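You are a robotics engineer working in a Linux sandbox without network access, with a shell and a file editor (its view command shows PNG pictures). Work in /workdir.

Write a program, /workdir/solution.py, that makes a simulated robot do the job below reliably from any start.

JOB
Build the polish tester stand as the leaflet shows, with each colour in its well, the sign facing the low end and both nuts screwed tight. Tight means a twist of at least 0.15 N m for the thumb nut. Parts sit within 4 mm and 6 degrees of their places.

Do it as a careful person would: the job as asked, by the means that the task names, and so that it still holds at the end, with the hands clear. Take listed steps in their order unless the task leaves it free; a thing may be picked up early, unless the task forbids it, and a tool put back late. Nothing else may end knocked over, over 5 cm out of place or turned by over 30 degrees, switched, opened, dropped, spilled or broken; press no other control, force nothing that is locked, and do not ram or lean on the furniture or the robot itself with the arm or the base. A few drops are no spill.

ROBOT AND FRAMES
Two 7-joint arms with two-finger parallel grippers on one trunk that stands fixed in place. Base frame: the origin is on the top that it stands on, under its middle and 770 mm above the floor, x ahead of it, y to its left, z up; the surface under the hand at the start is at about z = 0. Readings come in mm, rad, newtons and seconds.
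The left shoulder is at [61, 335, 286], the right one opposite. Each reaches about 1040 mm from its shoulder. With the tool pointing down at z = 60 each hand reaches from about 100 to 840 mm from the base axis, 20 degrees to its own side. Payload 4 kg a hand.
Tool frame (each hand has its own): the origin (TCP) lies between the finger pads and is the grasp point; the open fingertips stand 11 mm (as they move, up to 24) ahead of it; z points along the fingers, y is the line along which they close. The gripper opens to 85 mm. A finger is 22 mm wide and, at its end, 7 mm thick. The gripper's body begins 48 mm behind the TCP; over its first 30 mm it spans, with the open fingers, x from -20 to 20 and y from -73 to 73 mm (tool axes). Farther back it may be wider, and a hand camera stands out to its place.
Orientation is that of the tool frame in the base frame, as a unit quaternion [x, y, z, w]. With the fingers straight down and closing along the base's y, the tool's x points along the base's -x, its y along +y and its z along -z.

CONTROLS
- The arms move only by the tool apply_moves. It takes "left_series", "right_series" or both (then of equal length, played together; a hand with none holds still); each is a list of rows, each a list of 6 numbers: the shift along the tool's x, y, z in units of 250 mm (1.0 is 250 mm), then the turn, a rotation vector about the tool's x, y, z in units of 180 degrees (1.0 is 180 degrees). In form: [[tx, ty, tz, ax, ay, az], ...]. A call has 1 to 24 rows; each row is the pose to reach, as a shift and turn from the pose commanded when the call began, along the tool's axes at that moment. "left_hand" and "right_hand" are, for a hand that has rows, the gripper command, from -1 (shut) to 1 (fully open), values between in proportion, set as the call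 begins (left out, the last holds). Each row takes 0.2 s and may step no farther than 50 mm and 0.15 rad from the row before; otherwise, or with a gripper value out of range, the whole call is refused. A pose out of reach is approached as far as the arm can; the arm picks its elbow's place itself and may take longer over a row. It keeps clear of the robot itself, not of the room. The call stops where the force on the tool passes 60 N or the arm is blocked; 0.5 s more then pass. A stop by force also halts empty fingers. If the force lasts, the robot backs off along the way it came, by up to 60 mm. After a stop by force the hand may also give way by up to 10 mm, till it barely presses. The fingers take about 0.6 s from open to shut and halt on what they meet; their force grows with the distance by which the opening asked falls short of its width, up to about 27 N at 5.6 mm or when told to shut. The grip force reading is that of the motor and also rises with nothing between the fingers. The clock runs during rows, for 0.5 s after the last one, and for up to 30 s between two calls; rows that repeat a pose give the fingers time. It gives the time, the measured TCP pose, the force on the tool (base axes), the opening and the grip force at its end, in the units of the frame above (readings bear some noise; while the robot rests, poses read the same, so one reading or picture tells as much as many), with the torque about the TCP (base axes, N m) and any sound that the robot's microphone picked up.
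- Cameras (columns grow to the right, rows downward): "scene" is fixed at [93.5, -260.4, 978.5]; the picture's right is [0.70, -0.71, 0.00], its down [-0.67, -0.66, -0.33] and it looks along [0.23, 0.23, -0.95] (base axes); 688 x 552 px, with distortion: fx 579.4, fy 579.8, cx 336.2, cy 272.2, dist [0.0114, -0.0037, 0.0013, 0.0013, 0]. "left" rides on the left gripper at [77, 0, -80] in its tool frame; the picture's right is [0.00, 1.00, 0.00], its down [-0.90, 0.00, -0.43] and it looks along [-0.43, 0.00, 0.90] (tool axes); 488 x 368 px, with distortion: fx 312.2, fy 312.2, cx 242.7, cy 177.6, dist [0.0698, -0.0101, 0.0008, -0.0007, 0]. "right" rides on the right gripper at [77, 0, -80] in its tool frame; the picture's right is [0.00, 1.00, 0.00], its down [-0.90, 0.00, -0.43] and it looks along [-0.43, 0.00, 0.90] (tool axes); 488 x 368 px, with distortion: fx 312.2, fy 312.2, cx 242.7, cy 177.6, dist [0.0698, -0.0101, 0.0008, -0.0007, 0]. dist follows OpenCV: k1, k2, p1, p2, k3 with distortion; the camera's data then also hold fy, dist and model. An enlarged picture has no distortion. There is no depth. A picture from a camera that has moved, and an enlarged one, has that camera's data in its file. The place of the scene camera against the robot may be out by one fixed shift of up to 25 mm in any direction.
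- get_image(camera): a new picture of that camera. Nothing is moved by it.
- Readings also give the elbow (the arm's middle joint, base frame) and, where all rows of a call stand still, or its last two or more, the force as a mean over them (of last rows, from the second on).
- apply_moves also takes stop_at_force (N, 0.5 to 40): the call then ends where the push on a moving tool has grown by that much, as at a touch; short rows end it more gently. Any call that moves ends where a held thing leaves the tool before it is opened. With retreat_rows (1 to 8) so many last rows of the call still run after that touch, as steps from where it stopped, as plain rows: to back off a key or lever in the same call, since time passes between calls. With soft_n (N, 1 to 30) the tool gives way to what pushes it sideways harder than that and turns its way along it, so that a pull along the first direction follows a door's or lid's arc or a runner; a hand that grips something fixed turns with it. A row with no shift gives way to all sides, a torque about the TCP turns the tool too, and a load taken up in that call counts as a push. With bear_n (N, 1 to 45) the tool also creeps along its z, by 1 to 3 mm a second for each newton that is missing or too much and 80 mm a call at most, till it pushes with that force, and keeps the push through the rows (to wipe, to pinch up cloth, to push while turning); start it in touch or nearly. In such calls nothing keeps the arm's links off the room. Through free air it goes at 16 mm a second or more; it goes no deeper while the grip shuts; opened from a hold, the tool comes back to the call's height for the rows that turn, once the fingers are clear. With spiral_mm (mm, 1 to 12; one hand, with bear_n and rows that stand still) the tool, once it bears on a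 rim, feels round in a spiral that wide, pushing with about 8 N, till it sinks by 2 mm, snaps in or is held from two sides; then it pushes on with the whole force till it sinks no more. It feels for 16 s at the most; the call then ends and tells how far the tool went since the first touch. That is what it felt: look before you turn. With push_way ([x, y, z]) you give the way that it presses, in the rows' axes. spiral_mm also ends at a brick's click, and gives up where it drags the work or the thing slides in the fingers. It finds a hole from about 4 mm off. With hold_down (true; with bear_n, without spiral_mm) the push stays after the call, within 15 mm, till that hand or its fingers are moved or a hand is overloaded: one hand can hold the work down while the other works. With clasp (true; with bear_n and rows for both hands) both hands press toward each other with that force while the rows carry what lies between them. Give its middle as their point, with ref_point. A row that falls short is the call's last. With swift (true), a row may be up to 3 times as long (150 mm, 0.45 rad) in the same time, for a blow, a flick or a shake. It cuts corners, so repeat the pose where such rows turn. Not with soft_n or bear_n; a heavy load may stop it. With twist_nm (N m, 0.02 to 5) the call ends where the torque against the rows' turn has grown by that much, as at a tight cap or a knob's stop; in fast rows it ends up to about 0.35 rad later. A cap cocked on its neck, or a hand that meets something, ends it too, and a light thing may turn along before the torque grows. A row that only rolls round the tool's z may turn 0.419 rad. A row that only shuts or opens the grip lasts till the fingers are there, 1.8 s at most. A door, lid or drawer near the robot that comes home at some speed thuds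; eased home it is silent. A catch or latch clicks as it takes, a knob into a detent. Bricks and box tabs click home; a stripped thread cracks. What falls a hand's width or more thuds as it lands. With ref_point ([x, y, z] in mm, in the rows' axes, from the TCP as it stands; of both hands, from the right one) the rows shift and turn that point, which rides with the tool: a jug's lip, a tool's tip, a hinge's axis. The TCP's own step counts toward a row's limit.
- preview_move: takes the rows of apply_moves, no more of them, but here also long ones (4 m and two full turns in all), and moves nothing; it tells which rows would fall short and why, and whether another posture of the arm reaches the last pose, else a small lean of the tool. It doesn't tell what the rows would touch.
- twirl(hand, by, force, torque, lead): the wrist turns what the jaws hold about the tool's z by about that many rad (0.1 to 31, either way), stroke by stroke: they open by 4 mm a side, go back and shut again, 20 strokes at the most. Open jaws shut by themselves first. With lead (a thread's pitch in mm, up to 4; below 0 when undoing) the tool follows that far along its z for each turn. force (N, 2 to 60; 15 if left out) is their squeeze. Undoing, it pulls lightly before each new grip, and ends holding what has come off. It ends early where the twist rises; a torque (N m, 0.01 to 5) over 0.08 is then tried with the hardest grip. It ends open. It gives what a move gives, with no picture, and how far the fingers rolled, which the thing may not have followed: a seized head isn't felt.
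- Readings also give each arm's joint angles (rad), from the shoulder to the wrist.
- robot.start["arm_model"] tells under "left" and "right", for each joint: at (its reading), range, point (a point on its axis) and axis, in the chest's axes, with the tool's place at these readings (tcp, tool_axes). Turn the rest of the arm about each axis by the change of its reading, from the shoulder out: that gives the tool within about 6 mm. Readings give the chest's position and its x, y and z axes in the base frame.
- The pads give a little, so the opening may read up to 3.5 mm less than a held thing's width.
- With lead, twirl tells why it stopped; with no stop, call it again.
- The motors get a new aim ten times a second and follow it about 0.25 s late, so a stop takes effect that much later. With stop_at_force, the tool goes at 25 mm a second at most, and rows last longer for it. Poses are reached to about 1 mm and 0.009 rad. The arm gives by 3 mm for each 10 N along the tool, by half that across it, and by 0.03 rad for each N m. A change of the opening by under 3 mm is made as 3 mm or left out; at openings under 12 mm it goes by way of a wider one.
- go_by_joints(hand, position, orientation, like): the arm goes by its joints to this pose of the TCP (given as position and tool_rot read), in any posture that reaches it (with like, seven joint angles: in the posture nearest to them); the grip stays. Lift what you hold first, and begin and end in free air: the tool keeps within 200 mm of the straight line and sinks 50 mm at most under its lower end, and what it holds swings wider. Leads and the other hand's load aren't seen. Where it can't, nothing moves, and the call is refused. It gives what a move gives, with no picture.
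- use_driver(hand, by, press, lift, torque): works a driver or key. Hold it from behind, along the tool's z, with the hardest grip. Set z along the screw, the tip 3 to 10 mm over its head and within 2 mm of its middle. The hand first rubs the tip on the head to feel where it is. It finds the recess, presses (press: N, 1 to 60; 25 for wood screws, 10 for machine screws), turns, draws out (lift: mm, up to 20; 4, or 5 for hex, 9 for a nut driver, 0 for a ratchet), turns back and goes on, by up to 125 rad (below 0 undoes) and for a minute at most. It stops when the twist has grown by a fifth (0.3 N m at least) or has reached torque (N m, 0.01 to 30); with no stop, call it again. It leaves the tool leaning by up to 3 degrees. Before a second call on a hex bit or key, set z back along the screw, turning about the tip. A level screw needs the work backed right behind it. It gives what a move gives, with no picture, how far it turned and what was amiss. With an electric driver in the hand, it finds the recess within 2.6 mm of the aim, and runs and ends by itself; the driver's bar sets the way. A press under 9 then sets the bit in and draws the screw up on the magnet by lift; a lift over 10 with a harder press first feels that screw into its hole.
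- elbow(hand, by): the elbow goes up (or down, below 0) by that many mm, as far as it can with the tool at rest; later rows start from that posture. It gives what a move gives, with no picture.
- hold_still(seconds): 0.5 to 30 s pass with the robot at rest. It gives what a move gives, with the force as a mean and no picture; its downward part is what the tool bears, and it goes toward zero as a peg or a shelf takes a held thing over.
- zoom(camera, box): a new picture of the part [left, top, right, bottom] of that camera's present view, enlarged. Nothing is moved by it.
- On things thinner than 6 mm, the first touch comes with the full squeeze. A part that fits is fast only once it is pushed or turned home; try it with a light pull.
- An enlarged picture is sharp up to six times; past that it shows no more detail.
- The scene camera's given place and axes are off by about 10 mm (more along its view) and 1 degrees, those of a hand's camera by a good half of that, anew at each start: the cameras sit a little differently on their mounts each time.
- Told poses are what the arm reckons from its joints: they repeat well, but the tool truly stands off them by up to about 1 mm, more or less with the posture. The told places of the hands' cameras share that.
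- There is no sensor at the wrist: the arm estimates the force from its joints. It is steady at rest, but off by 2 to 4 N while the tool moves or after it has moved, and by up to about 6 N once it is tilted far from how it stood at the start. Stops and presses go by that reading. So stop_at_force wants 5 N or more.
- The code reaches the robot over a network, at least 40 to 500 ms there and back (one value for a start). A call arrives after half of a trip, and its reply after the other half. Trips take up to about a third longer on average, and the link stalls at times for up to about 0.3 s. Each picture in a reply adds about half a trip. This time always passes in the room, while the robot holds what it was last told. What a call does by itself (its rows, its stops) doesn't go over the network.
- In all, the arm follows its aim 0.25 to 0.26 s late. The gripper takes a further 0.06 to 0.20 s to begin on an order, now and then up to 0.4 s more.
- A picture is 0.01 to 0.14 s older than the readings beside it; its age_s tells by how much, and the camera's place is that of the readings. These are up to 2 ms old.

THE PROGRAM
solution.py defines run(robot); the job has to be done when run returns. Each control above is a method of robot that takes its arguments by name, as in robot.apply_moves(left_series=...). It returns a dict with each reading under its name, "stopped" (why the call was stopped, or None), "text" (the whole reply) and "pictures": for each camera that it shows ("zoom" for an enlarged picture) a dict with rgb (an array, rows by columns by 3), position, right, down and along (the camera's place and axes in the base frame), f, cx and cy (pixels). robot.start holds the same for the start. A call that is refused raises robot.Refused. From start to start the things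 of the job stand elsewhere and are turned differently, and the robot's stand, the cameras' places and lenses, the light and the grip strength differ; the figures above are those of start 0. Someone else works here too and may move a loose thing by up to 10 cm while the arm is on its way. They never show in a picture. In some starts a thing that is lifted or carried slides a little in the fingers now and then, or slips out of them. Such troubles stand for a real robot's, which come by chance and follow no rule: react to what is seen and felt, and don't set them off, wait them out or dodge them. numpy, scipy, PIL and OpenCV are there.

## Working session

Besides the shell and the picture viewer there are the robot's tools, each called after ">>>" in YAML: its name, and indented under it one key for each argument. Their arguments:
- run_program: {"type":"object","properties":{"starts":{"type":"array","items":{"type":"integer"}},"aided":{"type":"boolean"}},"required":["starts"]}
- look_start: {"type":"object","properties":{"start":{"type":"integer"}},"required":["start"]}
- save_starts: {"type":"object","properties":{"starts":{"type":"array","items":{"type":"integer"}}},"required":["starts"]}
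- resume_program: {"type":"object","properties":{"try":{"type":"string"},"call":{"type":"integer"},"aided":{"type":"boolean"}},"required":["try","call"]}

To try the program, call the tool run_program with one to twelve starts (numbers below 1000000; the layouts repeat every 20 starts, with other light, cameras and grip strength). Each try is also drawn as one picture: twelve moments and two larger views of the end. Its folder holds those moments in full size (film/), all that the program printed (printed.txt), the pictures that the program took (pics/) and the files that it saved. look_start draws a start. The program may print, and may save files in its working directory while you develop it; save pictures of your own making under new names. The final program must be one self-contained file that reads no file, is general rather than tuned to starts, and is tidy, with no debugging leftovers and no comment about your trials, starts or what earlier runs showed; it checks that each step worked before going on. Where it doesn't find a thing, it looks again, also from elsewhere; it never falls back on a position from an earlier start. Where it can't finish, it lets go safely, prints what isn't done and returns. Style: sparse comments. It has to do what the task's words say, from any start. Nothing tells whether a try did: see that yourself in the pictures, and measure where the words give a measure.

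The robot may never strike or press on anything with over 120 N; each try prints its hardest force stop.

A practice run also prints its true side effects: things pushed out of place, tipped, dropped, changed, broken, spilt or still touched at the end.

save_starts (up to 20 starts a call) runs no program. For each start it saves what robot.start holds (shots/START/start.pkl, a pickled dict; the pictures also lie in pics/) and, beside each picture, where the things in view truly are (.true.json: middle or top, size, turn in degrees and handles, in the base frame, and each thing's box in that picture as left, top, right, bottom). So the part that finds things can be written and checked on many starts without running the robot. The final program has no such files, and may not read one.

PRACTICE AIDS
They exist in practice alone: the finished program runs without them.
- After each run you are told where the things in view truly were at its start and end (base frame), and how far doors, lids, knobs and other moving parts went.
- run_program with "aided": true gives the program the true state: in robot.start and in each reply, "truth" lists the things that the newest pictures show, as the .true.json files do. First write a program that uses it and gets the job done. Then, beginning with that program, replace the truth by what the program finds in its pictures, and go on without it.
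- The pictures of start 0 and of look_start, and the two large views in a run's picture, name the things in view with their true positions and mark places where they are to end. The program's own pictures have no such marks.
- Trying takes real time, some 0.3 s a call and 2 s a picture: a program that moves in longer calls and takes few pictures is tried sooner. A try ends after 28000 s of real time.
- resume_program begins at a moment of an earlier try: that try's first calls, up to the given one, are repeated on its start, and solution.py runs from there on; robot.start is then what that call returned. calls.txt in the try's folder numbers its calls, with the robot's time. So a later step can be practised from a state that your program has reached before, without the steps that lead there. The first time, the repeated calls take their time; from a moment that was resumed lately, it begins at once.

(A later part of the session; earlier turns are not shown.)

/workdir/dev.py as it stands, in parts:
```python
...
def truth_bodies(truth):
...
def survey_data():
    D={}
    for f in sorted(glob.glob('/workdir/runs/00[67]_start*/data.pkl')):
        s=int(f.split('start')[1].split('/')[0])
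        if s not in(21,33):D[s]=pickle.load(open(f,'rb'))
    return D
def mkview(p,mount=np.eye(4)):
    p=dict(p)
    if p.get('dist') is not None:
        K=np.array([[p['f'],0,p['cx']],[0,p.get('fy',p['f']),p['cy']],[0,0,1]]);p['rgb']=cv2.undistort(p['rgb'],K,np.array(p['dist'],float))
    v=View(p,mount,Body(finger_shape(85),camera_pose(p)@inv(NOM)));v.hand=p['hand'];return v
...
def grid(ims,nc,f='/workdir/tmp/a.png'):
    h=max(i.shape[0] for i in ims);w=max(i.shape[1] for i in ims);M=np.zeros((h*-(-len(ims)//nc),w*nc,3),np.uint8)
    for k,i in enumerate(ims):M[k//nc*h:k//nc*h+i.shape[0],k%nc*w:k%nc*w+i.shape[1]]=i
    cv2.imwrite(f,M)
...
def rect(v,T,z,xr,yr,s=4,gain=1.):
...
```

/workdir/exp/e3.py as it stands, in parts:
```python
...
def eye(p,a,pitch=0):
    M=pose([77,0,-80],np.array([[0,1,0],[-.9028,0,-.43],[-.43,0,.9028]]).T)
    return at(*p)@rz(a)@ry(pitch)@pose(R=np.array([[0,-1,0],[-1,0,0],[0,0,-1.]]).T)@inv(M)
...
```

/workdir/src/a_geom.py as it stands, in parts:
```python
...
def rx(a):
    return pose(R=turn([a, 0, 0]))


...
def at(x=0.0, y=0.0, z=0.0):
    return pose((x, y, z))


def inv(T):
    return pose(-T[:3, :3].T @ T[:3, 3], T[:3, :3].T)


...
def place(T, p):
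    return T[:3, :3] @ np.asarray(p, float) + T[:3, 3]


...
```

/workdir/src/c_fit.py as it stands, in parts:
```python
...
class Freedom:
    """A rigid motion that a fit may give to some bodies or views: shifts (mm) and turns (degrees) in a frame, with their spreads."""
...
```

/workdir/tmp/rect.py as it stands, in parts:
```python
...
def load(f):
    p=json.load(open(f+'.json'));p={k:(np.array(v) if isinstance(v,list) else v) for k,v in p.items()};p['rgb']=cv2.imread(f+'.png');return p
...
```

```bash
cd /workdir; cat src/e_scene.py src/f_arm.py
```

```text
# ---------------------------------------------------------------- what stands where

COLOURS = (("red", "orange", "yellow"), ("green", "blue", "purple"))     # the rows, left to right as seen from the gold strip
TABLE_LO, TABLE_HI = np.array([40.0, -640.0]), np.array([640.0, 620.0])


class Scene:
    def __init__(self):
        self.base = Body(BASE, None, "brown", "base")
        self.leaflet = Body(LEAFLET, None, "white", "leaflet")
        self.boards = [Body(shape, None, "board", "board") for shape in BOARDS]
        self.parts = [Body(TRAY, None, "pink", "tray") for _ in range(2)] + [Body(SIGN, None, "black", "sign")]
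        self.parts += [Body(BOTTLE, None, c, c + " tester") for row in COLOURS for c in row]
        self.parts += [Body(SIDE, None, "white", "side") for _ in range(2)] + [Body(BRACE, None, "white", "brace")]
        self.parts += [Body(NUT, None, "gold", "nut") for _ in range(2)]
        self.stand = [self.base]
        self.racks = []

    def known(self, *but):
        """The things above board height whose places are known."""
        return [b for b in [self.base, self.leaflet, *self.parts] if b.T is not None and b not in but]

    def ground(self, p):
        """The height of the top under point p."""
        on_board = any(b.T is not None and b.shape.distance(place(inv(b.T), [p[0], p[1], 4])) < -1 for b in self.boards)
        return BOARD_Z if on_board else 0.0

    def settle(self, body, views, others, slack=5.0):
        """Fits a body that lies about where it is thought to. Returns how well its edges agree."""
        level = abs(body.T[2, 2]) > 0.95
        if body.shape is SIDE and level:
            snap(views, [body], body.T, lattice((slack, 1), (slack, 1.5), pitch=(10, 1), yaw=(2, 2)), others)
            freedom = Freedom([body], body.T.copy(), (4, 4, 0.7), (0.5, 3, 3))
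        else:
            spin = (0, 1) if level and body.shape in ROUND else (min(9, 350 / body.shape.radius), 70 / body.shape.radius)
            snap(views, [body], body.frame, lattice((slack, 1), (slack, 1), yaw=spin), others)
            freedom = Freedom([body], body.frame, (4, 4, 1 if level else 3), (1, 1, 4) if level else 6)
        fit(views, [body], [freedom], others, (2, 1, 0.5))
        share, count = agreement(views, body, others)
        return share * count / (count + 10)

    def locate(self, body, views, lo=TABLE_LO, hi=TABLE_HI, rests=None, cell=4.0):
        """Looks for a body between lo and hi. Returns how sure the find is, from 0 to 1; body.T is set only by a good one."""
        shape, others, found = body.shape, self.known(body), []
        for k, rest in enumerate(rests or RESTS.get(shape, [UPRIGHT])):
            T = resting(shape, rest)
            trial = Body(shape, at(z=0 if shape is BASE else BOARD_Z / 2) @ T, body.colour)
            found += [(score * (0.85 if k else 1), motion @ T)
                      for score, motion in search(views, [trial], headings_for(shape, T), lo, hi, others, cell)]
        found.sort(key=lambda f: -f[0])
        best, sure = None, 0.0
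        for score, T in found[:4]:
            if score > max(0.7 * found[0][0], 0.15):
                trial = Body(shape, at(z=self.ground(place(T, shape.middle))) @ T)
                fitting = self.settle(trial, views, others)
                print('   ',body.name,'%.1f %.2f %.2f'%(T[2,2],score,fitting),trial.middle.round())
                if np.sqrt(score * fitting) > sure:
                    best, sure = trial.T, np.sqrt(score * fitting)
        if sure > 0.33:
            body.T = best
        return sure

    def locate_group(self, members, views, headings, lo=TABLE_LO, hi=TABLE_HI):
        """Looks for bodies that stand in a fixed way to each other, given as (body, pose in the group)."""
        others, best, sure = self.known(*(b for b, _ in members)), None, 0.0
        group = [Body(b.shape, T, b.colour) for b, T in members]
        for score, motion in search(views, group, headings, lo, hi, others, 5.0, 3):
            trial = [Body(b.shape, motion @ b.T) for b in group]
            snap(views, trial, trial[0].frame, lattice((14, 1.4), (14, 1.4), yaw=(3, 0.75)), others)
            fit(views, trial, [Freedom(trial, trial[0].frame, (4, 4, 0.7), (0.2, 0.2, 3))], others, (2, 1))
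            fitting = np.mean([agreement(views, b, others + trial, 1.0)[0] for b in trial])
            print('   ',members[0][0].name,'%.2f %.2f'%(score,fitting),trial[0].middle.round())
            if np.sqrt(max(score, 0) * fitting) > sure:
                best, sure = trial, np.sqrt(score * fitting)
        if sure > 0.25:
            for (body, _), trial in zip(members, best):
                body.T = trial.T
        return sure

    def of(self, shape):
        return [p for p in self.parts if p.shape is shape]

    def find_all(self, views):
        """Finds whatever has no place yet."""
        out=[]
        if self.leaflet.T is None:
            out+=[self.locate_group([(self.leaflet, resting(LEAFLET, rx(rad(55))))], views, rad(np.arange(-120, -59, 2.0)), (500, -400), (850, 400))]
        for board, shape, places in zip(self.boards, (BRACE, SIDE), ([(0, 34)], [(40, 40), (95, 40)])):
            if board.T is None:
                racked = [(part, at(*xy, BOARD_Z)) for part, xy in zip(self.of(shape), places)]
                out+=[self.locate_group([(board, UPRIGHT), *racked], views, rad(np.arange(0, 360, 4.0)))]
                self.racks += [Body(RACKS[shape], board.T @ T) for _, T in racked if board.T is not None]
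        for part in self.parts:
            if part.T is None:
                out+=[self.locate(part, views, rests=[UPRIGHT] if part.shape is NUT else None)]
        return out


# ---------------------------------------------------------------- the arms

class Setback(Exception):
    """A step failed in a way that another attempt may mend."""


@lru_cache
def hand_balls(gap, shut):
    """Balls (x, y, z, radius) that cover the hand: its fingers open to gap, reaching as far as they do at width shut."""
    g, tip, own = gap / 2, fingertip(shut), fingertip(gap)
    joint, knuckle = np.array([g + 25.5, own - 51]), np.array([np.interp(gap, [0, 40, 85], [55, 61, 62]), np.interp(gap, [0, 85], [-63, -87])])
    finger = [(x, g + 3.5, tip - 3.5 - d, 3.5) for x in (-7.5, 0, 7.5) for d in (0, 7, 15, 24, 33)]
    finger += [(x, g + 10, own - d, 5) for x in (-4, 4) for d in (14, 22, 30, 37)]
    finger += [(x, g + y, own - d, 6.5) for x in (-8, 8) for y, d in ((9, 44), (17, 45))]
    finger += [(x, *p, 8) for x in (-7, 7) for p in np.linspace(joint, knuckle, 4)]
    finger += [(x, *p, 6) for x in (-14, 14) for p in np.linspace((g + 8, own - 46), (13, -72), 3)]
    body = [(0, y, -68, 20) for y in (-16, 0, 16)] + [(0, y, -92, 25) for y in (-22, 22)] + [(-46, y, z, 19) for y in (-6, 6) for z in (-88, -104)]
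    body += [(77, 0, -84, 21), (55, 0, -95, 12), (0, 0, -120, 42), (55, -25, -170, 32), (55, 25, -170, 32)]
    body += [(0, 0, z, 48) for z in (-160, -200, -240, -280, -315)]
    return np.array(finger + [(x, -y, z, r) for x, y, z, r in finger] + body, float)


def paced(poses, step, swing):
    """Rows along a path, none longer than step (mm) or swing (rad), easing in and out."""
    u = np.r_[0, np.cumsum([max(d / step, w / swing) for d, w in map(apart, poses, poses[1:])])]
    weights = np.r_[0.5, np.ones(int(np.ceil(u[-1] - 1))), 0.5] if u[-1] > 0.5 else np.ones(1)
    at_rows = np.interp(np.cumsum(weights) / weights.sum() * u[-1], u + 1e-9 * np.arange(len(u)), np.arange(len(u)))
    return [between(poses[k], poses[k + 1], s - k) for s in at_rows for k in [min(int(s), len(u) - 2)]]


class Arm:
    def __init__(self, robot, hand):
        self.robot, self.hand, self.side = robot, hand, 1 if hand == "left" else -1
        model = robot.start["arm_model"][hand]
        P = np.array(model["point"], float)
        self.shoulder = np.r_[P[0, :2], P[1, 2]] + robot.start["chest position"]
        self.upper, self.fore, self.tool = (np.linalg.norm(b - a) for a, b in ((P[1], P[3]), (P[3], P[5]), (P[5], model["tcp"])))
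        self.signs = np.array([-self.side, 1, self.side, 1, self.side, 1, self.side])
        self.held = self.grasp = None
        self.note(robot.start)
        picture = robot.start["pictures"][hand]
        self.camera = inv(self.T) @ camera_pose(picture)
        self.lens = picture["f"], np.array([picture["cx"], picture["cy"]]), np.array(picture["rgb"].shape[1::-1])
        self.mount, self.wood = np.eye(4), None

    def note(self, reply):
        read = lambda name: np.array(reply[self.hand + "_" + name], float)
        self.T = pose(read("position"), Rotation.from_quat(read("tool_rot")).as_matrix())
        self.joints, self.gap = read("joint angles") * self.signs, float(read("finger_gap"))
        self.force, self.torque = read("ft_force"), read("torque")
        self.carry_along()
        return reply

    def carry_along(self):
        if self.held:
            self.held.T = self.T @ self.grasp

    # ---- kinematics, with the elbow up

    def solve(self, T):
        """Joint angles for a pose or a stack of them, and how far (rad) they are from the nearest limit."""
        w = T[..., :3, 3] - self.tool * T[..., :3, 2] - self.shoulder
        a1, r = np.arctan2(w[..., 1], w[..., 0]), np.hypot(w[..., 0], w[..., 1])
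        a4 = np.arccos(np.clip((r ** 2 + w[..., 2] ** 2 - self.upper ** 2 - self.fore ** 2) / (2 * self.upper * self.fore), -1, 1))
        a2 = np.arctan2(r, w[..., 2]) - np.arctan2(self.fore * np.sin(a4), self.upper + self.fore * np.cos(a4))
        c, s, C, S = np.cos(a1), np.sin(a1), np.cos(a2 + a4), np.sin(a2 + a4)
        forearm = np.stack([c * C, s * C, -S, -s, c, 0 * c, c * S, s * S, C], -1).reshape(*a1.shape, 3, 3)
        R = forearm @ T[..., :3, :3]
        a5, a6, a7 = np.arctan2(R[..., 1, 2], R[..., 0, 2]), np.arccos(np.clip(R[..., 2, 2], -1, 1)), np.arctan2(-R[..., 2, 1], R[..., 2, 0])
        slack = np.min([2.1 - abs(a1), 2.1 - abs(a2), 2.49 - a4, a4 - 0.3, 2.4 - abs(a5), 2.0 - a6, a6 - 0.25, 2.92 - abs(a7)], 0)
        return np.stack([a1, a2, 0 * a1, a4, a5, a6, a7], -1), slack

    def forward(self, a):
        return (at(*self.shoulder) @ rz(a[0]) @ ry(a[1]) @ at(z=self.upper) @ ry(a[3]) @ at(z=self.fore)
                @ rz(a[4]) @ ry(a[5]) @ rz(a[6] + np.pi) @ at(z=self.tool))

    def sweep(self, A, B):
        """A path between two poses on which every joint turns evenly and the height changes evenly."""
        a, b = self.solve(A)[0], self.solve(B)[0]
        a[6] = self.joints[6] + wrap(a[6] - self.joints[6])
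        s = np.linspace(0, 1, 4 + int(4 * np.abs(b - a).max()))
        path = [self.forward(a + (b - a) * t) for t in s]
        for T, t in zip(path, s):
            T[2, 3] = max(T[2, 3] - 40, A[2, 3] * (1 - t) + B[2, 3] * t)
        return [A, *path[1:-1], B]

    # ---- moving

    def play(self, rows, gap=None, **options):
        """Runs through poses, given as they would be read. Returns why it stopped early, if it did."""
        for k in range(0, len(rows), 24):
            steps = [inv(self.T) @ T for T in rows[k:k + 24]]
            call = {self.hand + "_series": [np.r_[D[:3, 3] / 250, turn_of(D) / np.pi].tolist() for D in steps]}
            if gap is not None and k == 0:
                call[self.hand + "_hand"] = float(np.clip(gap / 42.6 - 1, -1, 1))
            reply = self.note(self.robot.apply_moves(**call, **options))
            if self.held and self.gap < self.width - 5:
                self.held, part = None, self.held
                part.lost = True
                raise Setback(f"the {part.name} slipped out")
            distance, angle = apart(self.T, rows[k:k + 24][-1])
            if reply["stopped"] or distance > 6 or angle > 0.05:
                return reply["stopped"] or "out of reach"
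        return None

    def go(self, *legs, gap=None, brisk=False):
        """Moves along paths one after another; a path is a pose or a list of poses."""
        pace, rows = (70, 0.25) if brisk and not self.held else (44, 0.135), []
        for leg in legs:
            path = [rows[-1] if rows else self.T, *(leg if isinstance(leg, list) else [leg])]
            if not rows or np.dot(apart(path[0], path[-1]), (1, 100)) > 0.5:
                rows += paced(path, *pace)
        why = self.play(rows + rows[-1:], gap, **({"swift": True} if pace[0] > 50 else {}))
        if why:
            raise Setback(f"the {self.hand} arm stopped: {why}")

    def feel(self, T, force=7.0, step=5.0):
        """Moves straight to a pose unless something is in the way. Returns whether something was."""
        n = int(np.clip(np.ceil(apart(self.T, T)[0] / step), 1, 24))
        return bool(self.play([between(self.T, T, (k + 1) / n) for k in range(n)], stop_at_force=force))

    def grip(self, gap):
        self.play([self.T], gap)

    def lift_elbow(self):
        self.note(self.robot.elbow(hand=self.hand, by=300))

    # ---- looking

    def look(self, points=None, margin=12.0):
        """A picture of everything in view, or an enlarged one of some points with a margin (mm) round them."""
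        f, centre, size = self.lens
        lo, hi = np.zeros(2), size.astype(float)
        if points is not None:
            Q = carry(inv(self.T @ self.camera @ self.mount), points)
            uv, pad = f * Q[:, :2] / np.maximum(Q[:, 2:], 20) + centre, f * margin / np.maximum(Q[:, 2:], 20)
            a, b = np.clip((uv - pad).min(0), 0, size), np.clip((uv + pad).max(0), 0, size)
            half = size / 2 * np.clip(((b - a) / size).max(), 0.2, 1)
            middle = np.clip((a + b) / 2, half, size - half)
            lo, hi = middle - half, middle + half
        picture = self.robot.zoom(camera=self.hand, box=[int(round(v)) for v in (*lo, *hi)])["pictures"]["zoom"]
        self.T = camera_pose(picture) @ inv(self.camera)
        self.carry_along()
        view = View(picture, self.mount, Body(finger_shape(round(self.gap)), self.T))
        view.arm, view.wood = self, wood_tone(view, tone(WOOD) if self.wood is None else self.wood, self.wood is not None)
        if self.wood is None:
            self.wood = view.wood
        return view

    def viewpoint(self, eye, target, roll, aim=-0.1):
        """The tool pose that puts the camera at eye with the target aim (rad) below its axis and heading roll at the picture's top."""
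        along = unit(np.subtract(target, eye))
        R = turn(swing_to(-UP, along)) @ (rz(roll) @ rz(-QUARTER) @ DOWN @ rx(aim))[:3, :3]
        return pose(eye, R) @ inv(self.camera @ self.mount)
```

```bash
cd /workdir; cat src/g_plan.py; cat dev.py; cat tmp/cal.py; cat tmp/t2.py
```

```text
# ---------------------------------------------------------------- choosing grips

BACK = 40.0          # the hand comes and goes along its fingers from this far
PLAY = 14.0          # the fingers open this much wider than what they take

# Where a part may be taken: a point between the pads, the closing axis, the width there,
# how far the fingertips may reach past the point (best first) and a price.
X, Y = np.eye(3)[:2]
HOLDS = {SIDE: [((0, POST_Y, 134), X, 10, [17], 0), ((0, 0, 54), X, 10, [8], 0.8), ((0, POST_Y, 100), Y, 24, [3, -3], 1.5)],
         BRACE: [((x, 0, 22), Y, 8, [13], abs(x) / 80) for x in (0, -16, 16)],
         TRAY: [((x, 0, 7.5), Y, 44, [5, 2], abs(x) / 60) for x in (0, -22, 22)],
         SIGN: [((0, 0, 38), Y, 8, [14], 0), ((0, 0, 28), X, 80.4, [6, 3, -3], 1.5)],
         BOTTLE: [((0, 0, 58), Y, 18, [12, 5], 0), ((0, 0, 19), Y, 31, [10, 4], 0.7)],
         NUT: [((0, 0, 11), Y, 25.5, [4, 1, -2], 0)]}


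def opening(width):
    return min(width + PLAY, 85.0)


@lru_cache
def grips_of(shape):
    """Tool poses in the part's frame, their widths and their prices."""
    grips = []
    for point, axis, width, depths, price in HOLDS[shape]:
        shut, wide = hand_balls(width + 1.6, width), hand_balls(opening(width), width)
        for rank, depth in enumerate(depths):
            for y in (axis, -axis):
                for a in rad(np.arange(-180, 180, 15)):
                    z = turn(y * a) @ -UP
                    G = pose(point + z * (depth - fingertip(width)), np.c_[np.cross(y, z), y, z])
                    if all((shape.distance(carry(G @ at(z=-back), B[:, :3])) - B[:, 3]).min() > 0.3
                           for B, back in ((shut, 0), (wide, 0), (wide, 15))):
                        camera_behind = shape is SIDE and G[1, 0] > 0.5
                        grips.append((G, width, price + 0.25 * rank + 0.3 * abs(a) + 0.6 * camera_behind))
    return tuple(np.array(column) for column in zip(*grips))


def clearance(P, radii, bodies):
    """How far balls at points P (..., 3) keep from the table and from the bodies."""
    radii = np.broadcast_to(radii, P.shape[:-1]).ravel()
    P = P.reshape(-1, 3)
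    least = min((P[:, 2] - radii).min(), 60.0)
    for body in bodies:
        near = np.linalg.norm(P - body.middle, axis=1) - radii < body.shape.radius + least
        if near.any():
            least = min(least, (body.shape.distance(carry(inv(body.T), P[near])) - radii[near]).min())
    return least


def room_for(arm, poses, gap, width, bodies):
    """How far the hand and the forearm keep from everything at these poses. The bulky parts must keep 3 mm more."""
    poses, B = np.array(poses), hand_balls(gap, width)
    a = arm.solve(poses)[0]
    elbow = arm.shoulder + arm.upper * np.c_[np.cos(a[:, 0]) * np.sin(a[:, 1]), np.sin(a[:, 0]) * np.sin(a[:, 1]), np.cos(a[:, 1])]
    wrist = poses[:, :3, 3] - arm.tool * poses[:, :3, 2]
    P = np.concatenate([carry(poses, B[:, :3]), np.linspace(wrist, elbow, 6, axis=1)], 1)
    return clearance(P, np.r_[B[:, 3] + 3 * (B[:, 3] > 10), np.full(6, 55)], bodies)


def stations(T):
    """The poses that a hand passes as it takes a thing or leaves it."""
    return np.array([T, T @ at(z=-BACK), at(z=45) @ T, T @ at(z=-BACK / 2), at(z=20) @ T, at(z=90) @ T, at(z=50) @ T @ at(z=-BACK)])


def twins(shape, T):
    """Poses that look the same as T, as far as they offer other grips."""
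    if shape not in ROUND:
        return [T] if shape in (SIDE, SIGN) else [T, T @ rz(np.pi)]
    if abs(T[2, 2]) > 0.95:
        return [T @ rz(a) for a in rad(np.arange(0, 180, 15))]
    return [T @ rz(np.arctan2(T[2, 1], T[2, 0]))]


class Leg:
    """One pick and place: the part is taken at start and left at end, which is its seat or a spot on the table."""

    def __init__(self, arm, G, width, start, end, final, price):
        self.arm, self.G, self.width, self.start, self.end, self.final, self.price = arm, G, width, start, end, final, price


def plan(arms, shape, source, seat, spots, bodies, allowed=None):
    """The first leg of the cheapest way from source to seat, which may lead over one or two of the spots. None if there is no way."""
    G, widths, prices = grips_of(shape)
    groups = [twins(shape, source), twins(shape, seat) if seat is not None else []] + [twins(shape, T) for T in spots]
    owner = np.concatenate([[k] * len(group) for k, group in enumerate(groups)]).astype(int)
    placings = np.array([T for group in groups for T in group])
    tools = placings[None] @ G[:, None]
    B = hand_balls(40.0, 20.0)[-24:]
    lowest = (tools[..., 2, :3] @ B[:, :3].T - B[:, 3]).min(-1) + tools[..., 2, 3]
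    tilt = np.arccos(np.clip(-tools[..., 2, 2], -1, 1))
    cost = []
    for arm in arms:
        slack = np.min([arm.solve(T)[1] for T in (tools, tools @ at(z=-BACK), at(z=45) @ tools)], 0)
        cost.append(np.where((slack > 0) & (lowest > 3) & (tilt < 1.6), tilt ** 2 + 0.6 * tilt + 0.06 / (np.abs(slack) + 0.04), np.inf))
    cost = np.array(cost)
    if allowed is not None:
        cost[:, :, owner == 1] += np.where(allowed(G), 0, np.inf)[:, None]
    price = prices + np.array([[0.0 if arm.working else 0.15] for arm in arms])
    checked = np.zeros(cost.shape, bool)
    for _ in range(900):
        total, stops = cheapest(cost, owner, price, len(groups))
        if not np.isfinite(total):
            return None
        fresh = [s for s in stops if not checked[s]]
        if not fresh:
            (h, g, start), (_, _, end) = stops[:2]
            return Leg(arms[h], G[g], widths[g], placings[start], placings[end], owner[end] == 1, total)
        for h, g, k in fresh:
            room = room_for(arms[h], stations(tools[g, k]), opening(widths[g]), widths[g], bodies)
            cost[h, g, k] += 1.2 / room if room > 0.8 else np.inf
            checked[h, g, k] = True
    return None


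def cheapest(cost, owner, price, count):
    """The cheapest chain of grips from group 0 to group 1 of the placings, as (price, [(hand, grip, placing), ...])."""
    flat, price = cost.reshape(-1, cost.shape[2]), price.ravel()
    reach, trail, best = np.r_[0, np.full(count - 1, np.inf)], [[] for _ in range(count)], (np.inf, [])
    for _ in range(3 if count > 2 else 1):
        taking = flat + reach[owner]
        taken = taking.argmin(1)
        leaving = (taking.min(1) + price)[:, None] + flat
        grip, value = leaving.argmin(0), leaving.min(0)
        reach, before, trail = np.full(count, np.inf), trail, [[] for _ in range(count)]
        for k in np.argsort(-value):
            if np.isfinite(value[k]) and owner[k] > 0:
                hand, g = divmod(grip[k], cost.shape[1])
                reach[owner[k]] = value[k]
                trail[owner[k]] = before[owner[taken[grip[k]]]] + [(hand, g, taken[grip[k]]), (hand, g, k)]
        best = min(best, (reach[1], trail[1]), key=lambda way: way[0])
        reach[1] = np.inf
        reach += 2.0
    return best
import glob,pickle,sys,time,json,os
for _f in sorted(glob.glob('/workdir/src/*.py')):exec(compile(open(_f).read(),_f,'exec'))
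np.set_printoptions(precision=2,suppress=True,linewidth=170)
NOM=pose([77,0,-80],Rotation.from_matrix(np.array([[0,1,0],[-.9028,0,-.43],[-.43,0,.9028]]).T).as_matrix())
SHAPES={'base':BASE,'side':SIDE,'brace':BRACE,'tray':TRAY,'sign':SIGN,'polish tester':BOTTLE,'nut':NUT}
def truth_bodies(truth):
    L={(t['name'],tuple(t['centre'])):t for l in truth if l for t in l};out=[]
    for t in L.values():
        for k,S in SHAPES.items():
            if k in t['name'] and 'board' not in t['name']:
                if any(b.name==t['name'] and np.linalg.norm(b.middle-t['centre'])<20 for b in out):continue
                tilt=t['tilt'];T=at(*t['centre'])@rz(rad(t['yaw']))
                if tilt:
                    T=T@rx(rad(-tilt if S is SIGN or (S is BOTTLE and t['yaw']<0 and t['centre'][0]>400) or (S is BOTTLE and t['yaw']>0 and t['centre'][0]<400) else tilt))
                b=Body(S,T@at(*-S.middle));b.name=t['name'];b.tilt=tilt;out.append(b)
    return out
def survey_data():
    D={}
    for f in sorted(glob.glob('/workdir/runs/00[67]_start*/data.pkl')):
        s=int(f.split('start')[1].split('/')[0])
        if s not in(21,33):D[s]=pickle.load(open(f,'rb'))
    return D
def mkview(p,mount=np.eye(4)):
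    p=dict(p)
    if p.get('dist') is not None:
        K=np.array([[p['f'],0,p['cx']],[0,p.get('fy',p['f']),p['cy']],[0,0,1]]);p['rgb']=cv2.undistort(p['rgb'],K,np.array(p['dist'],float))
    v=View(p,mount,Body(finger_shape(85),camera_pose(p)@inv(NOM)));v.hand=p['hand'];return v
def draw(view,bodies,k=2,col=(0,255,255)):
    im=cv2.resize(view.rgb,None,fx=k,fy=k,interpolation=cv2.INTER_CUBIC)[...,::-1].copy()
    for b in bodies:
        X,n=view.edges_of(b,bodies)
        for u in view.project(carry(b.T,X)):cv2.circle(im,tuple(((u+.5)*k*16-8).astype(int)),12,col,-1,cv2.LINE_AA,4)
    return im
def grid(ims,nc,f='/workdir/tmp/a.png'):
    h=max(i.shape[0] for i in ims);w=max(i.shape[1] for i in ims);M=np.zeros((h*-(-len(ims)//nc),w*nc,3),np.uint8)
    for k,i in enumerate(ims):M[k//nc*h:k//nc*h+i.shape[0],k%nc*w:k%nc*w+i.shape[1]]=i
    cv2.imwrite(f,M)
def face_residuals(items,sym=(0,),reach=1.2,free=(10,2)):
    """items: (views, body). joint LS for face offsets with each body's pose free."""
    keys={};rows=[]
    for n,(views,body) in enumerate(items):
        for view in views:
            E=body.shape.outline(place(inv(body.T),view.T[:3,3]))
            for _,_,X,normal,target,weight,scale in pair_edges([view],[body],getattr(body,'others',[]),reach):
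                idx=np.abs(X[:,None]-E[None,:,0]).sum(-1).argmin(1);P=carry(body.T,X);Q=(P-view.T[:3,3])@view.T[:3,:3]
                miss=np.sum((target-view.project(P))*normal,1)
                pull=(view.f/Q[:,2:]*np.c_[normal,-np.sum(normal*Q[:,:2],1)/Q[:,2]])@view.T[:3,:3].T@body.T[:3,:3]
                for i,e in enumerate(E[idx]):
                    ks=[]
                    if np.abs(e[1]).max()>.9999 and np.abs(e[2]).max()>.9999 and np.abs(e[3]).max()>.9999 and (e[2]!=e[3]).any():
                        for u in e[2:]:
                            a=np.abs(u).argmax();sg=np.sign(X[i,a]) if a in sym else 1
                            ks.append((('xyz'[a],round(X[i,a]*sg,2)),pull[i,a]*sg))
                    else:
                        cs=[c[:2] for c,_ in body.shape.turned]+[h[:2] for h in body.shape.holes]
                        if not cs:continue
                        c=min(cs,key=lambda c:np.hypot(*(X[i,:2]-c)));d=np.r_[X[i,:2]-c,0];r=np.linalg.norm(d);flank=(e[2]==e[3]).all()
                        tag=(round(r,1),round(X[i,2],1)) if not flank else ('flank',round(r))
                        ks.append((('r',)+tag,pull[i]@d/r))
                        if not flank:ks.append((('h',)+tag,pull[i,2]))
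                        if abs(c[0])>1:ks.append((('cx',abs(c[0])),pull[i,0]*np.sign(c[0])))
                        if abs(c[1])>1:ks.append((('cy',c[1]),pull[i,1]))
                    rows.append((n,np.r_[pull[i],np.cross(X[i],pull[i])],[(keys.setdefault(k,len(keys)),v) for k,v in ks],miss[i],weight[i]))
    N=len(items);J=np.zeros((len(rows),6*N+len(keys)))
    for i,(n,j,ks,m,w) in enumerate(rows):
        J[i,6*n:6*n+6]=j
        for k,v in ks:J[i,6*N+k]+=v
    m=np.array([r[3] for r in rows]);w0=np.array([r[4] for r in rows])
    pr=np.r_[np.tile(np.r_[np.broadcast_to(free[0],3),rad(np.broadcast_to(free[1],3))],N),[1.]*len(keys)]**-2.
    return keys,J,m,w0,pr,N
def solve_faces(items,fixed=(),**k):
    keys,J,m,w0,pr,N=face_residuals(items,**k)
    for f in fixed:
        if f in keys:pr[6*N+keys[f]]=1e6
    x=np.zeros(J.shape[1])
    for it in range(8):
        w=w0/(1+((m-J@x)/(2 if it<2 else .6))**2);H=J.T*w@J+np.diag(pr);x=np.linalg.solve(H,J.T@(w*m))
    s=np.sqrt(np.diag(np.linalg.inv(H)))
    print(' | '.join('%s %+.2f(%.2f) w%.2f'%(','.join(map(str,k)),x[6*N+i],s[6*N+i],w[J[:,6*N+i]!=0].mean()) for k,i in sorted(keys.items(),key=str)))
def rect(v,T,z,xr,yr,s=4,gain=1.):
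    u=np.arange(*xr,1/s);w=np.arange(yr[1],yr[0],-1/s);uu,ww=np.meshgrid(u,w)
    P=carry(T,np.stack([uu,ww,0*uu+z],-1).reshape(-1,3));m=v.project(P).astype(np.float32).reshape(len(w),len(u),2)
    im=cv2.remap(v.rgb[...,::-1].copy(),m[...,0],m[...,1],cv2.INTER_CUBIC)
    im=np.clip(im*gain,0,255).astype(np.uint8)
    for a in np.arange(np.ceil(xr[0]/10)*10,xr[1],10):
        x=int(round((a-xr[0])*s));cv2.putText(im,'%d'%a,(x-8,12),0,.35,(255,255,0))
        for b in np.arange(np.ceil(yr[0]/10)*10,yr[1],10):
            y=int(round((yr[1]-b)*s));cv2.drawMarker(im,(x,y),(255,255,0),cv2.MARKER_CROSS,3);cv2.putText(im,'%d'%b,(0,y+4),0,.35,(255,255,0))
    return im
exec(open('dev.py').read())
D=survey_data();items=[];mounts={};Z=[]
for s in D:
  P,tr=D[s];B=[b for b in truth_bodies(tr) if b.shape is BASE][0];T0=B.T.copy();pairs=[];V=[];zs=[]
  for k,p in enumerate(P[:10]):
    v=mkview(p);b=Body(BASE,T0.copy())
    if not v.sees(b.middle[None],[],border=20)[0]:continue
    F=pose(b.T[:3,3],turn(swing_to(UP,unit(v.T[:3,3]-b.middle))))
    snap([v],[b],F,lattice((20,1.3),(20,1.3),(32,4)))
    fit([v],[b],[Freedom([b],b.T,10,2)]);a=agreement([v],b)
    if a[0]>.55 and a[1]>300:
        if k>3:items.append(([v],b))
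        pairs+=[(v,B,*q[2:]) for q in pair_edges([v],[b],[],.5)];V.append(v);zs.append('%s%d:%.1f'%(v.hand[0],k,(b.middle-B.middle)@F[:3,2]))
  H={h:Freedom([v for v in V if v.hand==h],[v.told for v in V if v.hand==h],(4,4,10),.4) for h in HANDS}
  J=[Freedom([v],v.told,.4,.08) for v in V];FB=Freedom([B],B.T,(20,20,.3),(.05,.05,5))
  for tr_ in(100,10,1):C=adjust(pairs,[*H.values(),FB,*J],trust=tr_)
  mounts[s]={h:pose(H[h].moved[:3],turn(H[h].moved[3:])) for h in HANDS};Z+=[H[h].moved[2] for h in HANDS]
  print(s,*[np.r_[H[h].moved[:3],np.degrees(H[h].moved[3:])].round(1) for h in HANDS],'base',FB.moved[:3].round(1),'%.2f'%agreement(V,B)[0],*zs[:-6])
print(np.mean(Z),np.std(Z))
pickle.dump(mounts,open('tmp/mounts.pkl','wb'))
exec(open('dev.py').read())
D=survey_data();M=pickle.load(open('tmp/mounts.pkl','rb'));ims=[]
import builtins
for s in map(int,sys.argv[2:]) if sys.argv[2:] else D:
    V=[mkview(p,M[s][p['hand']]) for p in D[s][0][:4]];TB=truth_bodies(D[s][1][:4])
    for v in V:v.wood=wood_tone(v,tone(WOOD),False)
    sc=Scene();t=time.time();out=[]
    if sys.argv[1]=='q':print=lambda *a:None
    Q=[sc.locate(sc.base,V)]+sc.find_all(V)
    for b in [sc.base,*sc.parts]:
        c=[x for x in TB if x.shape is b.shape and (b.shape is not BOTTLE or b.colour in x.name)]
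        e=min([np.linalg.norm(x.middle-b.middle) for x in c],default=-1) if b.T is not None else 999
        if e>2.5:out.append('%s!%d'%(b.name[:3],e))
    L=[t for l in D[s][1] for t in l if t['name']=='leaflet']
    builtins.print(s,'%.1fs'%(time.time()-t),*['%d'%(100*q) for q in Q],*out,'leaf',sc.leaflet.T is not None and (sc.leaflet.middle.round(),np.degrees(heading(sc.leaflet.T)).round()),L and (L[0]['centre'],L[0]['yaw']))
    ims+=[draw(v,sc.known()+[b for b in sc.boards if b.T is not None]+sc.racks,1.3) for v in V[:3]]
grid(ims[:9],3)
```

View /workdir/start0/pics/000_scene.png

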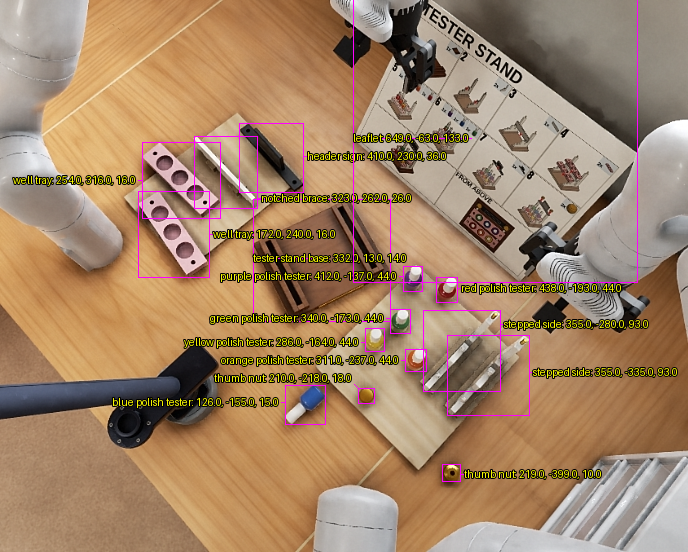

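```bash
cd /workdir; cat solution.py; ls runs | tail -30; ls shots/0 shots/0/pics; python3 -c "
import json
for t in json.load(open('shots/0/pics/000_scene.true.json')) if isinstance(json.load(open('shots/0/pics/000_scene.true.json')),list) else json.load(open('shots/0/pics/000_scene.true.json'))['things']:print(t)
" 2>&1 | cut -c1-260
```

```text
import cv2
import numpy as np
from scipy.spatial.transform import Rotation

HANDS = ("left", "right")
UP = np.array([0.0, 0.0, 1.0])
rad = np.radians


# ---------------------------------------------------------------- geometry

def unit(v):
    v = np.asarray(v, float)
    return v / (np.linalg.norm(v, axis=-1, keepdims=True) + 1e-12)


def wrap(a):
    return (a + np.pi) % (2 * np.pi) - np.pi


def pose(p=(0, 0, 0), R=np.eye(3)):
    T = np.eye(4)
    T[:3, :3], T[:3, 3] = R, p
    return T


def turn(w):
    return Rotation.from_rotvec(w).as_matrix()


def turn_of(R):
    return Rotation.from_matrix(R[..., :3, :3]).as_rotvec()


def rx(a):
    return pose(R=turn([a, 0, 0]))


def ry(a):
    return pose(R=turn([0, a, 0]))


def rz(a):
    return pose(R=turn([0, 0, a]))


def at(x=0.0, y=0.0, z=0.0):
    return pose((x, y, z))


def inv(T):
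    return pose(-T[:3, :3].T @ T[:3, 3], T[:3, :3].T)


def carry(T, P):
    """Points P (n, 3) taken through one pose or a stack of poses."""
    return np.asarray(P, float) @ np.swapaxes(T[..., :3, :3], -1, -2) + T[..., None, :3, 3]


def place(T, p):
    return T[:3, :3] @ np.asarray(p, float) + T[:3, 3]


def heading(T):
    return np.arctan2(T[1, 0], T[0, 0])


def apart(A, B):
    """Distance (mm) and angle (rad) between two poses."""
    return np.linalg.norm(A[:3, 3] - B[:3, 3]), np.linalg.norm(turn_of(A[:3, :3].T @ B[:3, :3]))


def between(A, B, s):
    w = turn_of(A[:3, :3].T @ B[:3, :3])
    return pose(A[:3, 3] * (1 - s) + B[:3, 3] * s, A[:3, :3] @ turn(w * s))


def swing_to(a, b):
    """The smallest turn, as a rotation vector, that takes direction a to direction b."""
    n = np.cross(a, b)
    return unit(n) * np.arctan2(np.linalg.norm(n, axis=-1), np.sum(a * b, axis=-1))[..., None]


DOWN = rx(np.pi)
class Arm:
    def __init__(s,start,h):
        m=start['arm_model'][h];P=np.array(m['point']);s.name=h
        s.shoulder=np.array([*P[0,:2],P[1,2]])+start['chest position']
        s.L=[np.linalg.norm(P[3]-P[1]),np.linalg.norm(P[5]-P[3]),np.linalg.norm(np.array(m['tcp'])-P[5])]
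        s.cmd=pose(start[h+'_position'],Rotation.from_quat(start[h+'_tool_rot']).as_matrix())
    def coords(s,T):
        w=T[:3,3]-s.L[2]*T[:3,2]-s.shoulder;phi=np.arctan2(w[1],w[0])
        R=rz(-phi)[:3,:3]@T[:3,:3];sw=swing_to(-UP,R[:,2]);Q=turn(-sw)@R
        return np.array([phi,np.hypot(w[0],w[1]),T[2,3],sw[0],sw[1],np.arctan2(Q[1,0],Q[0,0])])
    def from_coords(s,c):
        T=rz(c[0])@pose(R=turn([c[3],c[4],0]))@rz(c[5])@DOWN
        T[:2,3]=s.shoulder[:2]+c[1]*np.array([np.cos(c[0]),np.sin(c[0])])+s.L[2]*T[:2,2];T[2,3]=c[2]
        return T
    def sweep(s,A,B,step=46,ang=.3):
        a,b=s.coords(A),s.coords(B);P=[s.from_coords(a+(b-a)*t) for t in np.linspace(0,1,9)]
        n=int(np.ceil(8*max(max(d/step,w/ang) for d,w in map(apart,P,P[1:]))))
        return [s.from_coords(a+(b-a)*t) for t in np.linspace(0,1,n+1)[1:]]
def eye(p,a,pitch=0):
    M=pose([77,0,-80],np.array([[0,1,0],[-.9028,0,-.43],[-.43,0,.9028]]).T)
    return at(*p)@rz(a)@ry(pitch)@pose(R=np.array([[0,-1,0],[-1,0,0],[0,0,-1.]]).T)@inv(M)
def run(robot):
    import time,pickle
    arms={h:Arm(robot.start,h) for h in HANDS};log=[];pics=[]
    def go(**goal):
        P={h:arms[h].sweep(arms[h].cmd,T,70,.25) for h,T in goal.items()};n=max(map(len,P.values()))+1
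        for h in P:P[h]+=[P[h][-1]]*(n-len(P[h]))
        for i in range(0,n,24):
            a={}
            for h in P:
                D=[inv(arms[h].cmd)@T for T in P[h][i:i+24]];a[h+'_series']=[[*d[:3,3]/250,*turn_of(d)/np.pi] for d in D];arms[h].cmd=P[h][i:i+24][-1]
            t=time.time();r=robot.apply_moves(swift=True,**a)
            for h in P:
                M=pose(r[h+'_position'],Rotation.from_quat(r[h+'_tool_rot']).as_matrix());d=apart(M,arms[h].cmd)
                log.append('%s n=%d t=%.1f real=%.1f err %.1f %.2f q %s %s'%(h,n,r['t'],time.time()-t,d[0],np.degrees(d[1]),r[h+'_joint angles'],[l for l in r['text'].split('\n') if 'reach' in l or 'stopped' in l]))
                if d[0]>3 or r['stopped']:arms[h].cmd=M
        return r
    truth=[]
    def shot(h,box=None):
        r=robot.zoom(camera=h,box=box) if box else robot.get_image(camera=h)
        p=dict(r['pictures']['zoom' if box else h]);p['hand']=h;pics.append(p);truth.append(r.get('truth'))
    go(left=eye([310,230,540],0),right=eye([310,-300,540],0));shot('left');shot('right')
    go(left=eye([340,270,540],rad(-90)),right=eye([340,-370,540],rad(90)));shot('left');shot('right')
    B=[t for l in truth+[robot.start['truth']] for t in l if t['name']=='tester stand base'][0]['centre'][:2]
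    for h,o,s in(('left','right',1),('right','left',-1)):
        phi=np.arctan2(*(np.array(B)-arms[h].shoulder[:2])[::-1])
        for k,(tw,pitch) in enumerate(((-90*s,0),(0,15),(90*s,0))):
            a=phi+rad(tw);d=330*np.sin(rad(pitch))
            g={h:eye([B[0]+d*np.cos(a),B[1]+d*np.sin(a),350],a,rad(pitch))}
            if k==0:g[o]=at(330,-480*s,380)@DOWN
            go(**g);shot(h,[100,76,388,292])
    def thing(n,k=0):
        L={tuple(t['centre']):t for l in truth for t in l if n in t['name']};return list(L.values())[k%len(L)]
    def close(h,t,d,pitch,half,tw=0):
        c=np.array(t['centre']);a=np.arctan2(*(c[:2]-arms[h].shoulder[:2])[::-1])+rad(tw);pitch=rad(pitch)
        return eye(c+d*np.array([np.sin(pitch)*np.cos(a),np.sin(pitch)*np.sin(a),np.cos(pitch)]),a,pitch)
    def box(w):return [244-w,178-w*3//4,244+w,178+w*3//4]
    go(left=close('left',thing('tray',1),230,25,0,-60),right=close('right',thing('nut',1),260,35,0));shot('left',box(160));shot('right',box(45))
    go(left=close('left',thing('sign'),260,30,0,-140),right=close('right',thing('yellow'),260,40,0,60));shot('left',box(160));shot('right',box(90))
    pickle.dump((pics,truth),open('data.pkl','wb'));open('log.txt','w').write('\n'.join(log))
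002_start1
003_start6
004_start1
005_start7
006_start0
006_start16
006_start5
006_start6
007_start21
007_start23
007_start24
007_start28
007_start29
007_start30
007_start32
007_start33
007_start35
007_start37
007_start38
007_start39
shots/0:
pics
start.pkl

shots/0/pics:
000_left.json
000_left.png
000_left.true.json
000_right.json
000_right.png
000_right.true.json
000_scene.json
000_scene.png
000_scene.true.json
{'name': 'tester stand base', 'centre': [332.0, 13.0, 14.0], 'size': [200.0, 164.0, 28.0], 'yaw': -18.0, 'tilt': 0, 'foot_top_z': [0.0, 28.0], 'box': [253, 199, 390, 321]}
{'name': 'stepped side', 'centre': [355.0, -280.0, 93.0], 'size': [10.0, 134.0, 169.0], 'yaw': -90.0, 'tilt': 0, 'foot_top_z': [8.0, 177.0], 'box': [423, 310, 500, 391]}
{'name': 'well tray', 'centre': [172.0, 240.0, 16.0], 'size': [174.0, 44.0, 15.0], 'yaw': 81.0, 'tilt': 0, 'foot_top_z': [8.0, 23.0], 'box': [138, 191, 209, 277]}
{'name': 'stepped side', 'centre': [355.0, -335.0, 93.0], 'size': [10.0, 134.0, 169.0], 'yaw': -90.0, 'tilt': 0, 'foot_top_z': [8.0, 177.0], 'box': [447, 335, 529, 415]}
{'name': 'well tray', 'centre': [254.0, 316.0, 16.0], 'size': [174.0, 44.0, 15.0], 'yaw': 90.0, 'tilt': 0, 'foot_top_z': [8.0, 23.0], 'box': [142, 142, 220, 218]}
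{'name': 'notched brace', 'centre': [323.0, 262.0, 26.0], 'size': [176.0, 8.0, 35.0], 'yaw': -93.0, 'tilt': 0, 'foot_top_z': [8.0, 43.0], 'box': [194, 136, 257, 208]}
{'name': 'header sign', 'centre': [410.0, 230.0, 36.0], 'size': [174.0, 22.0, 56.0], 'yaw': 84.0, 'tilt': 0, 'foot_top_z': [8.0, 64.0], 'box': [239, 123, 303, 192]}
{'name': 'red polish tester', 'centre': [438.0, -193.0, 44.0], 'size': [31.0, 31.0, 72.0], 'yaw': 4.0, 'tilt': 0, 'foot_top_z': [8.0, 80.0], 'box': [436, 277, 457, 302]}
{'name': 'orange polish tester', 'centre': [311.0, -237.0, 44.0], 'size': [31.0, 31.0, 72.0], 'yaw': -126.0, 'tilt': 0, 'foot_top_z': [8.0, 80.0], 'box': [405, 349, 426, 371]}
{'name': 'yellow polish tester', 'centre': [286.0, -164.0, 44.0], 'size': [31.0, 31.0, 72.0], 'yaw': 73.0, 'tilt': 0, 'foot_top_z': [8.0, 80.0], 'box': [365, 328, 384, 351]}
{'name': 'green polish tester', 'centre': [340.0, -173.0, 44.0], 'size': [31.0, 31.0, 72.0], 'yaw': -16.0, 'tilt': 0, 'foot_top_z': [8.0, 80.0], 'box': [390, 309, 410, 333]}
{'name': 'blue polish tester', 'centre': [126.0, -155.0, 15.0], 'size': [31.0, 31.0, 72.0], 'yaw': -92.0, 'tilt': 90, 'foot_top_z': [-4.0, 34.0], 'box': [285, 385, 325, 424]}
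{'name': 'purple polish tester', 'centre': [412.0, -137.0, 44.0], 'size': [31.0, 31.0, 72.0], 'yaw': 107.0, 'tilt': 0, 'foot_top_z': [8.0, 80.0], 'box': [403, 266, 422, 291]}
{'name': 'thumb nut', 'centre': [210.0, -218.0, 18.0], 'size': [26.0, 26.0, 20.0], 'yaw': 171.0, 'tilt': 0, 'foot_top_z': [8.0, 28.0], 'box': [358, 388, 374, 403]}
{'name': 'thumb nut', 'centre': [219.0, -399.0, 10.0], 'size': [26.0, 26.0, 20.0], 'yaw': 108.0, 'tilt': 180, 'foot_top_z': [0.0, 20.0], 'box': [442, 464, 460, 481]}
{'name': 'leaflet', 'centre': [649.0, -63.0, 133.0], 'size': [420.0, 193.0, 265.0], 'yaw': -90.0, 'tilt': 0, 'foot_top_z': [0.0, 265.0], 'box': [353, -3, 637, 282]}
```

```bash
cd /workdir; df -h . | tail -1; cat > tmp/t4.py <<'E'
exec(open('dev.py').read())
D=survey_data();M=pickle.load(open('tmp/mounts.pkl','rb'));ims=[]
for s in (0,23,30):
    P,tr=D[s];TB=truth_bodies(tr);B=[b for b in TB if b.shape is BASE][0]
    v=mkview(P[5],M[s][P[5]['hand']]);fit([v],[B],[Freedom([B],B.T,3,1)])
    ims.append(rect(v,B.T,14,(-80,80),(-95,-55),2.6))
    if len(P)>12:
      S=[b for b in TB if b.shape is SIGN][0];v=mkview(P[12],M[s][P[12]['hand']]);fit([v],[S],[Freedom([S],S.T,3,2)])
      sg=np.sign(place(inv(S.T),v.T[:3,3])[1]);print(s,sg)
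      ims.append(rect(v,S.T@at(y=4*sg)@rx(QUARTER),0,(-50,50),(0,62),3,1.5))
    v=mkview(P[3],M[s]['right']);ims.append(rect(v,np.eye(4),0,(-40,200),(-150,150),1))
grid(ims,3)
E
python3 tmp/t4.py
```

```text
/dev/vda        252G  1.8G   80G   3% /
23 -1.0
30 -1.0
```

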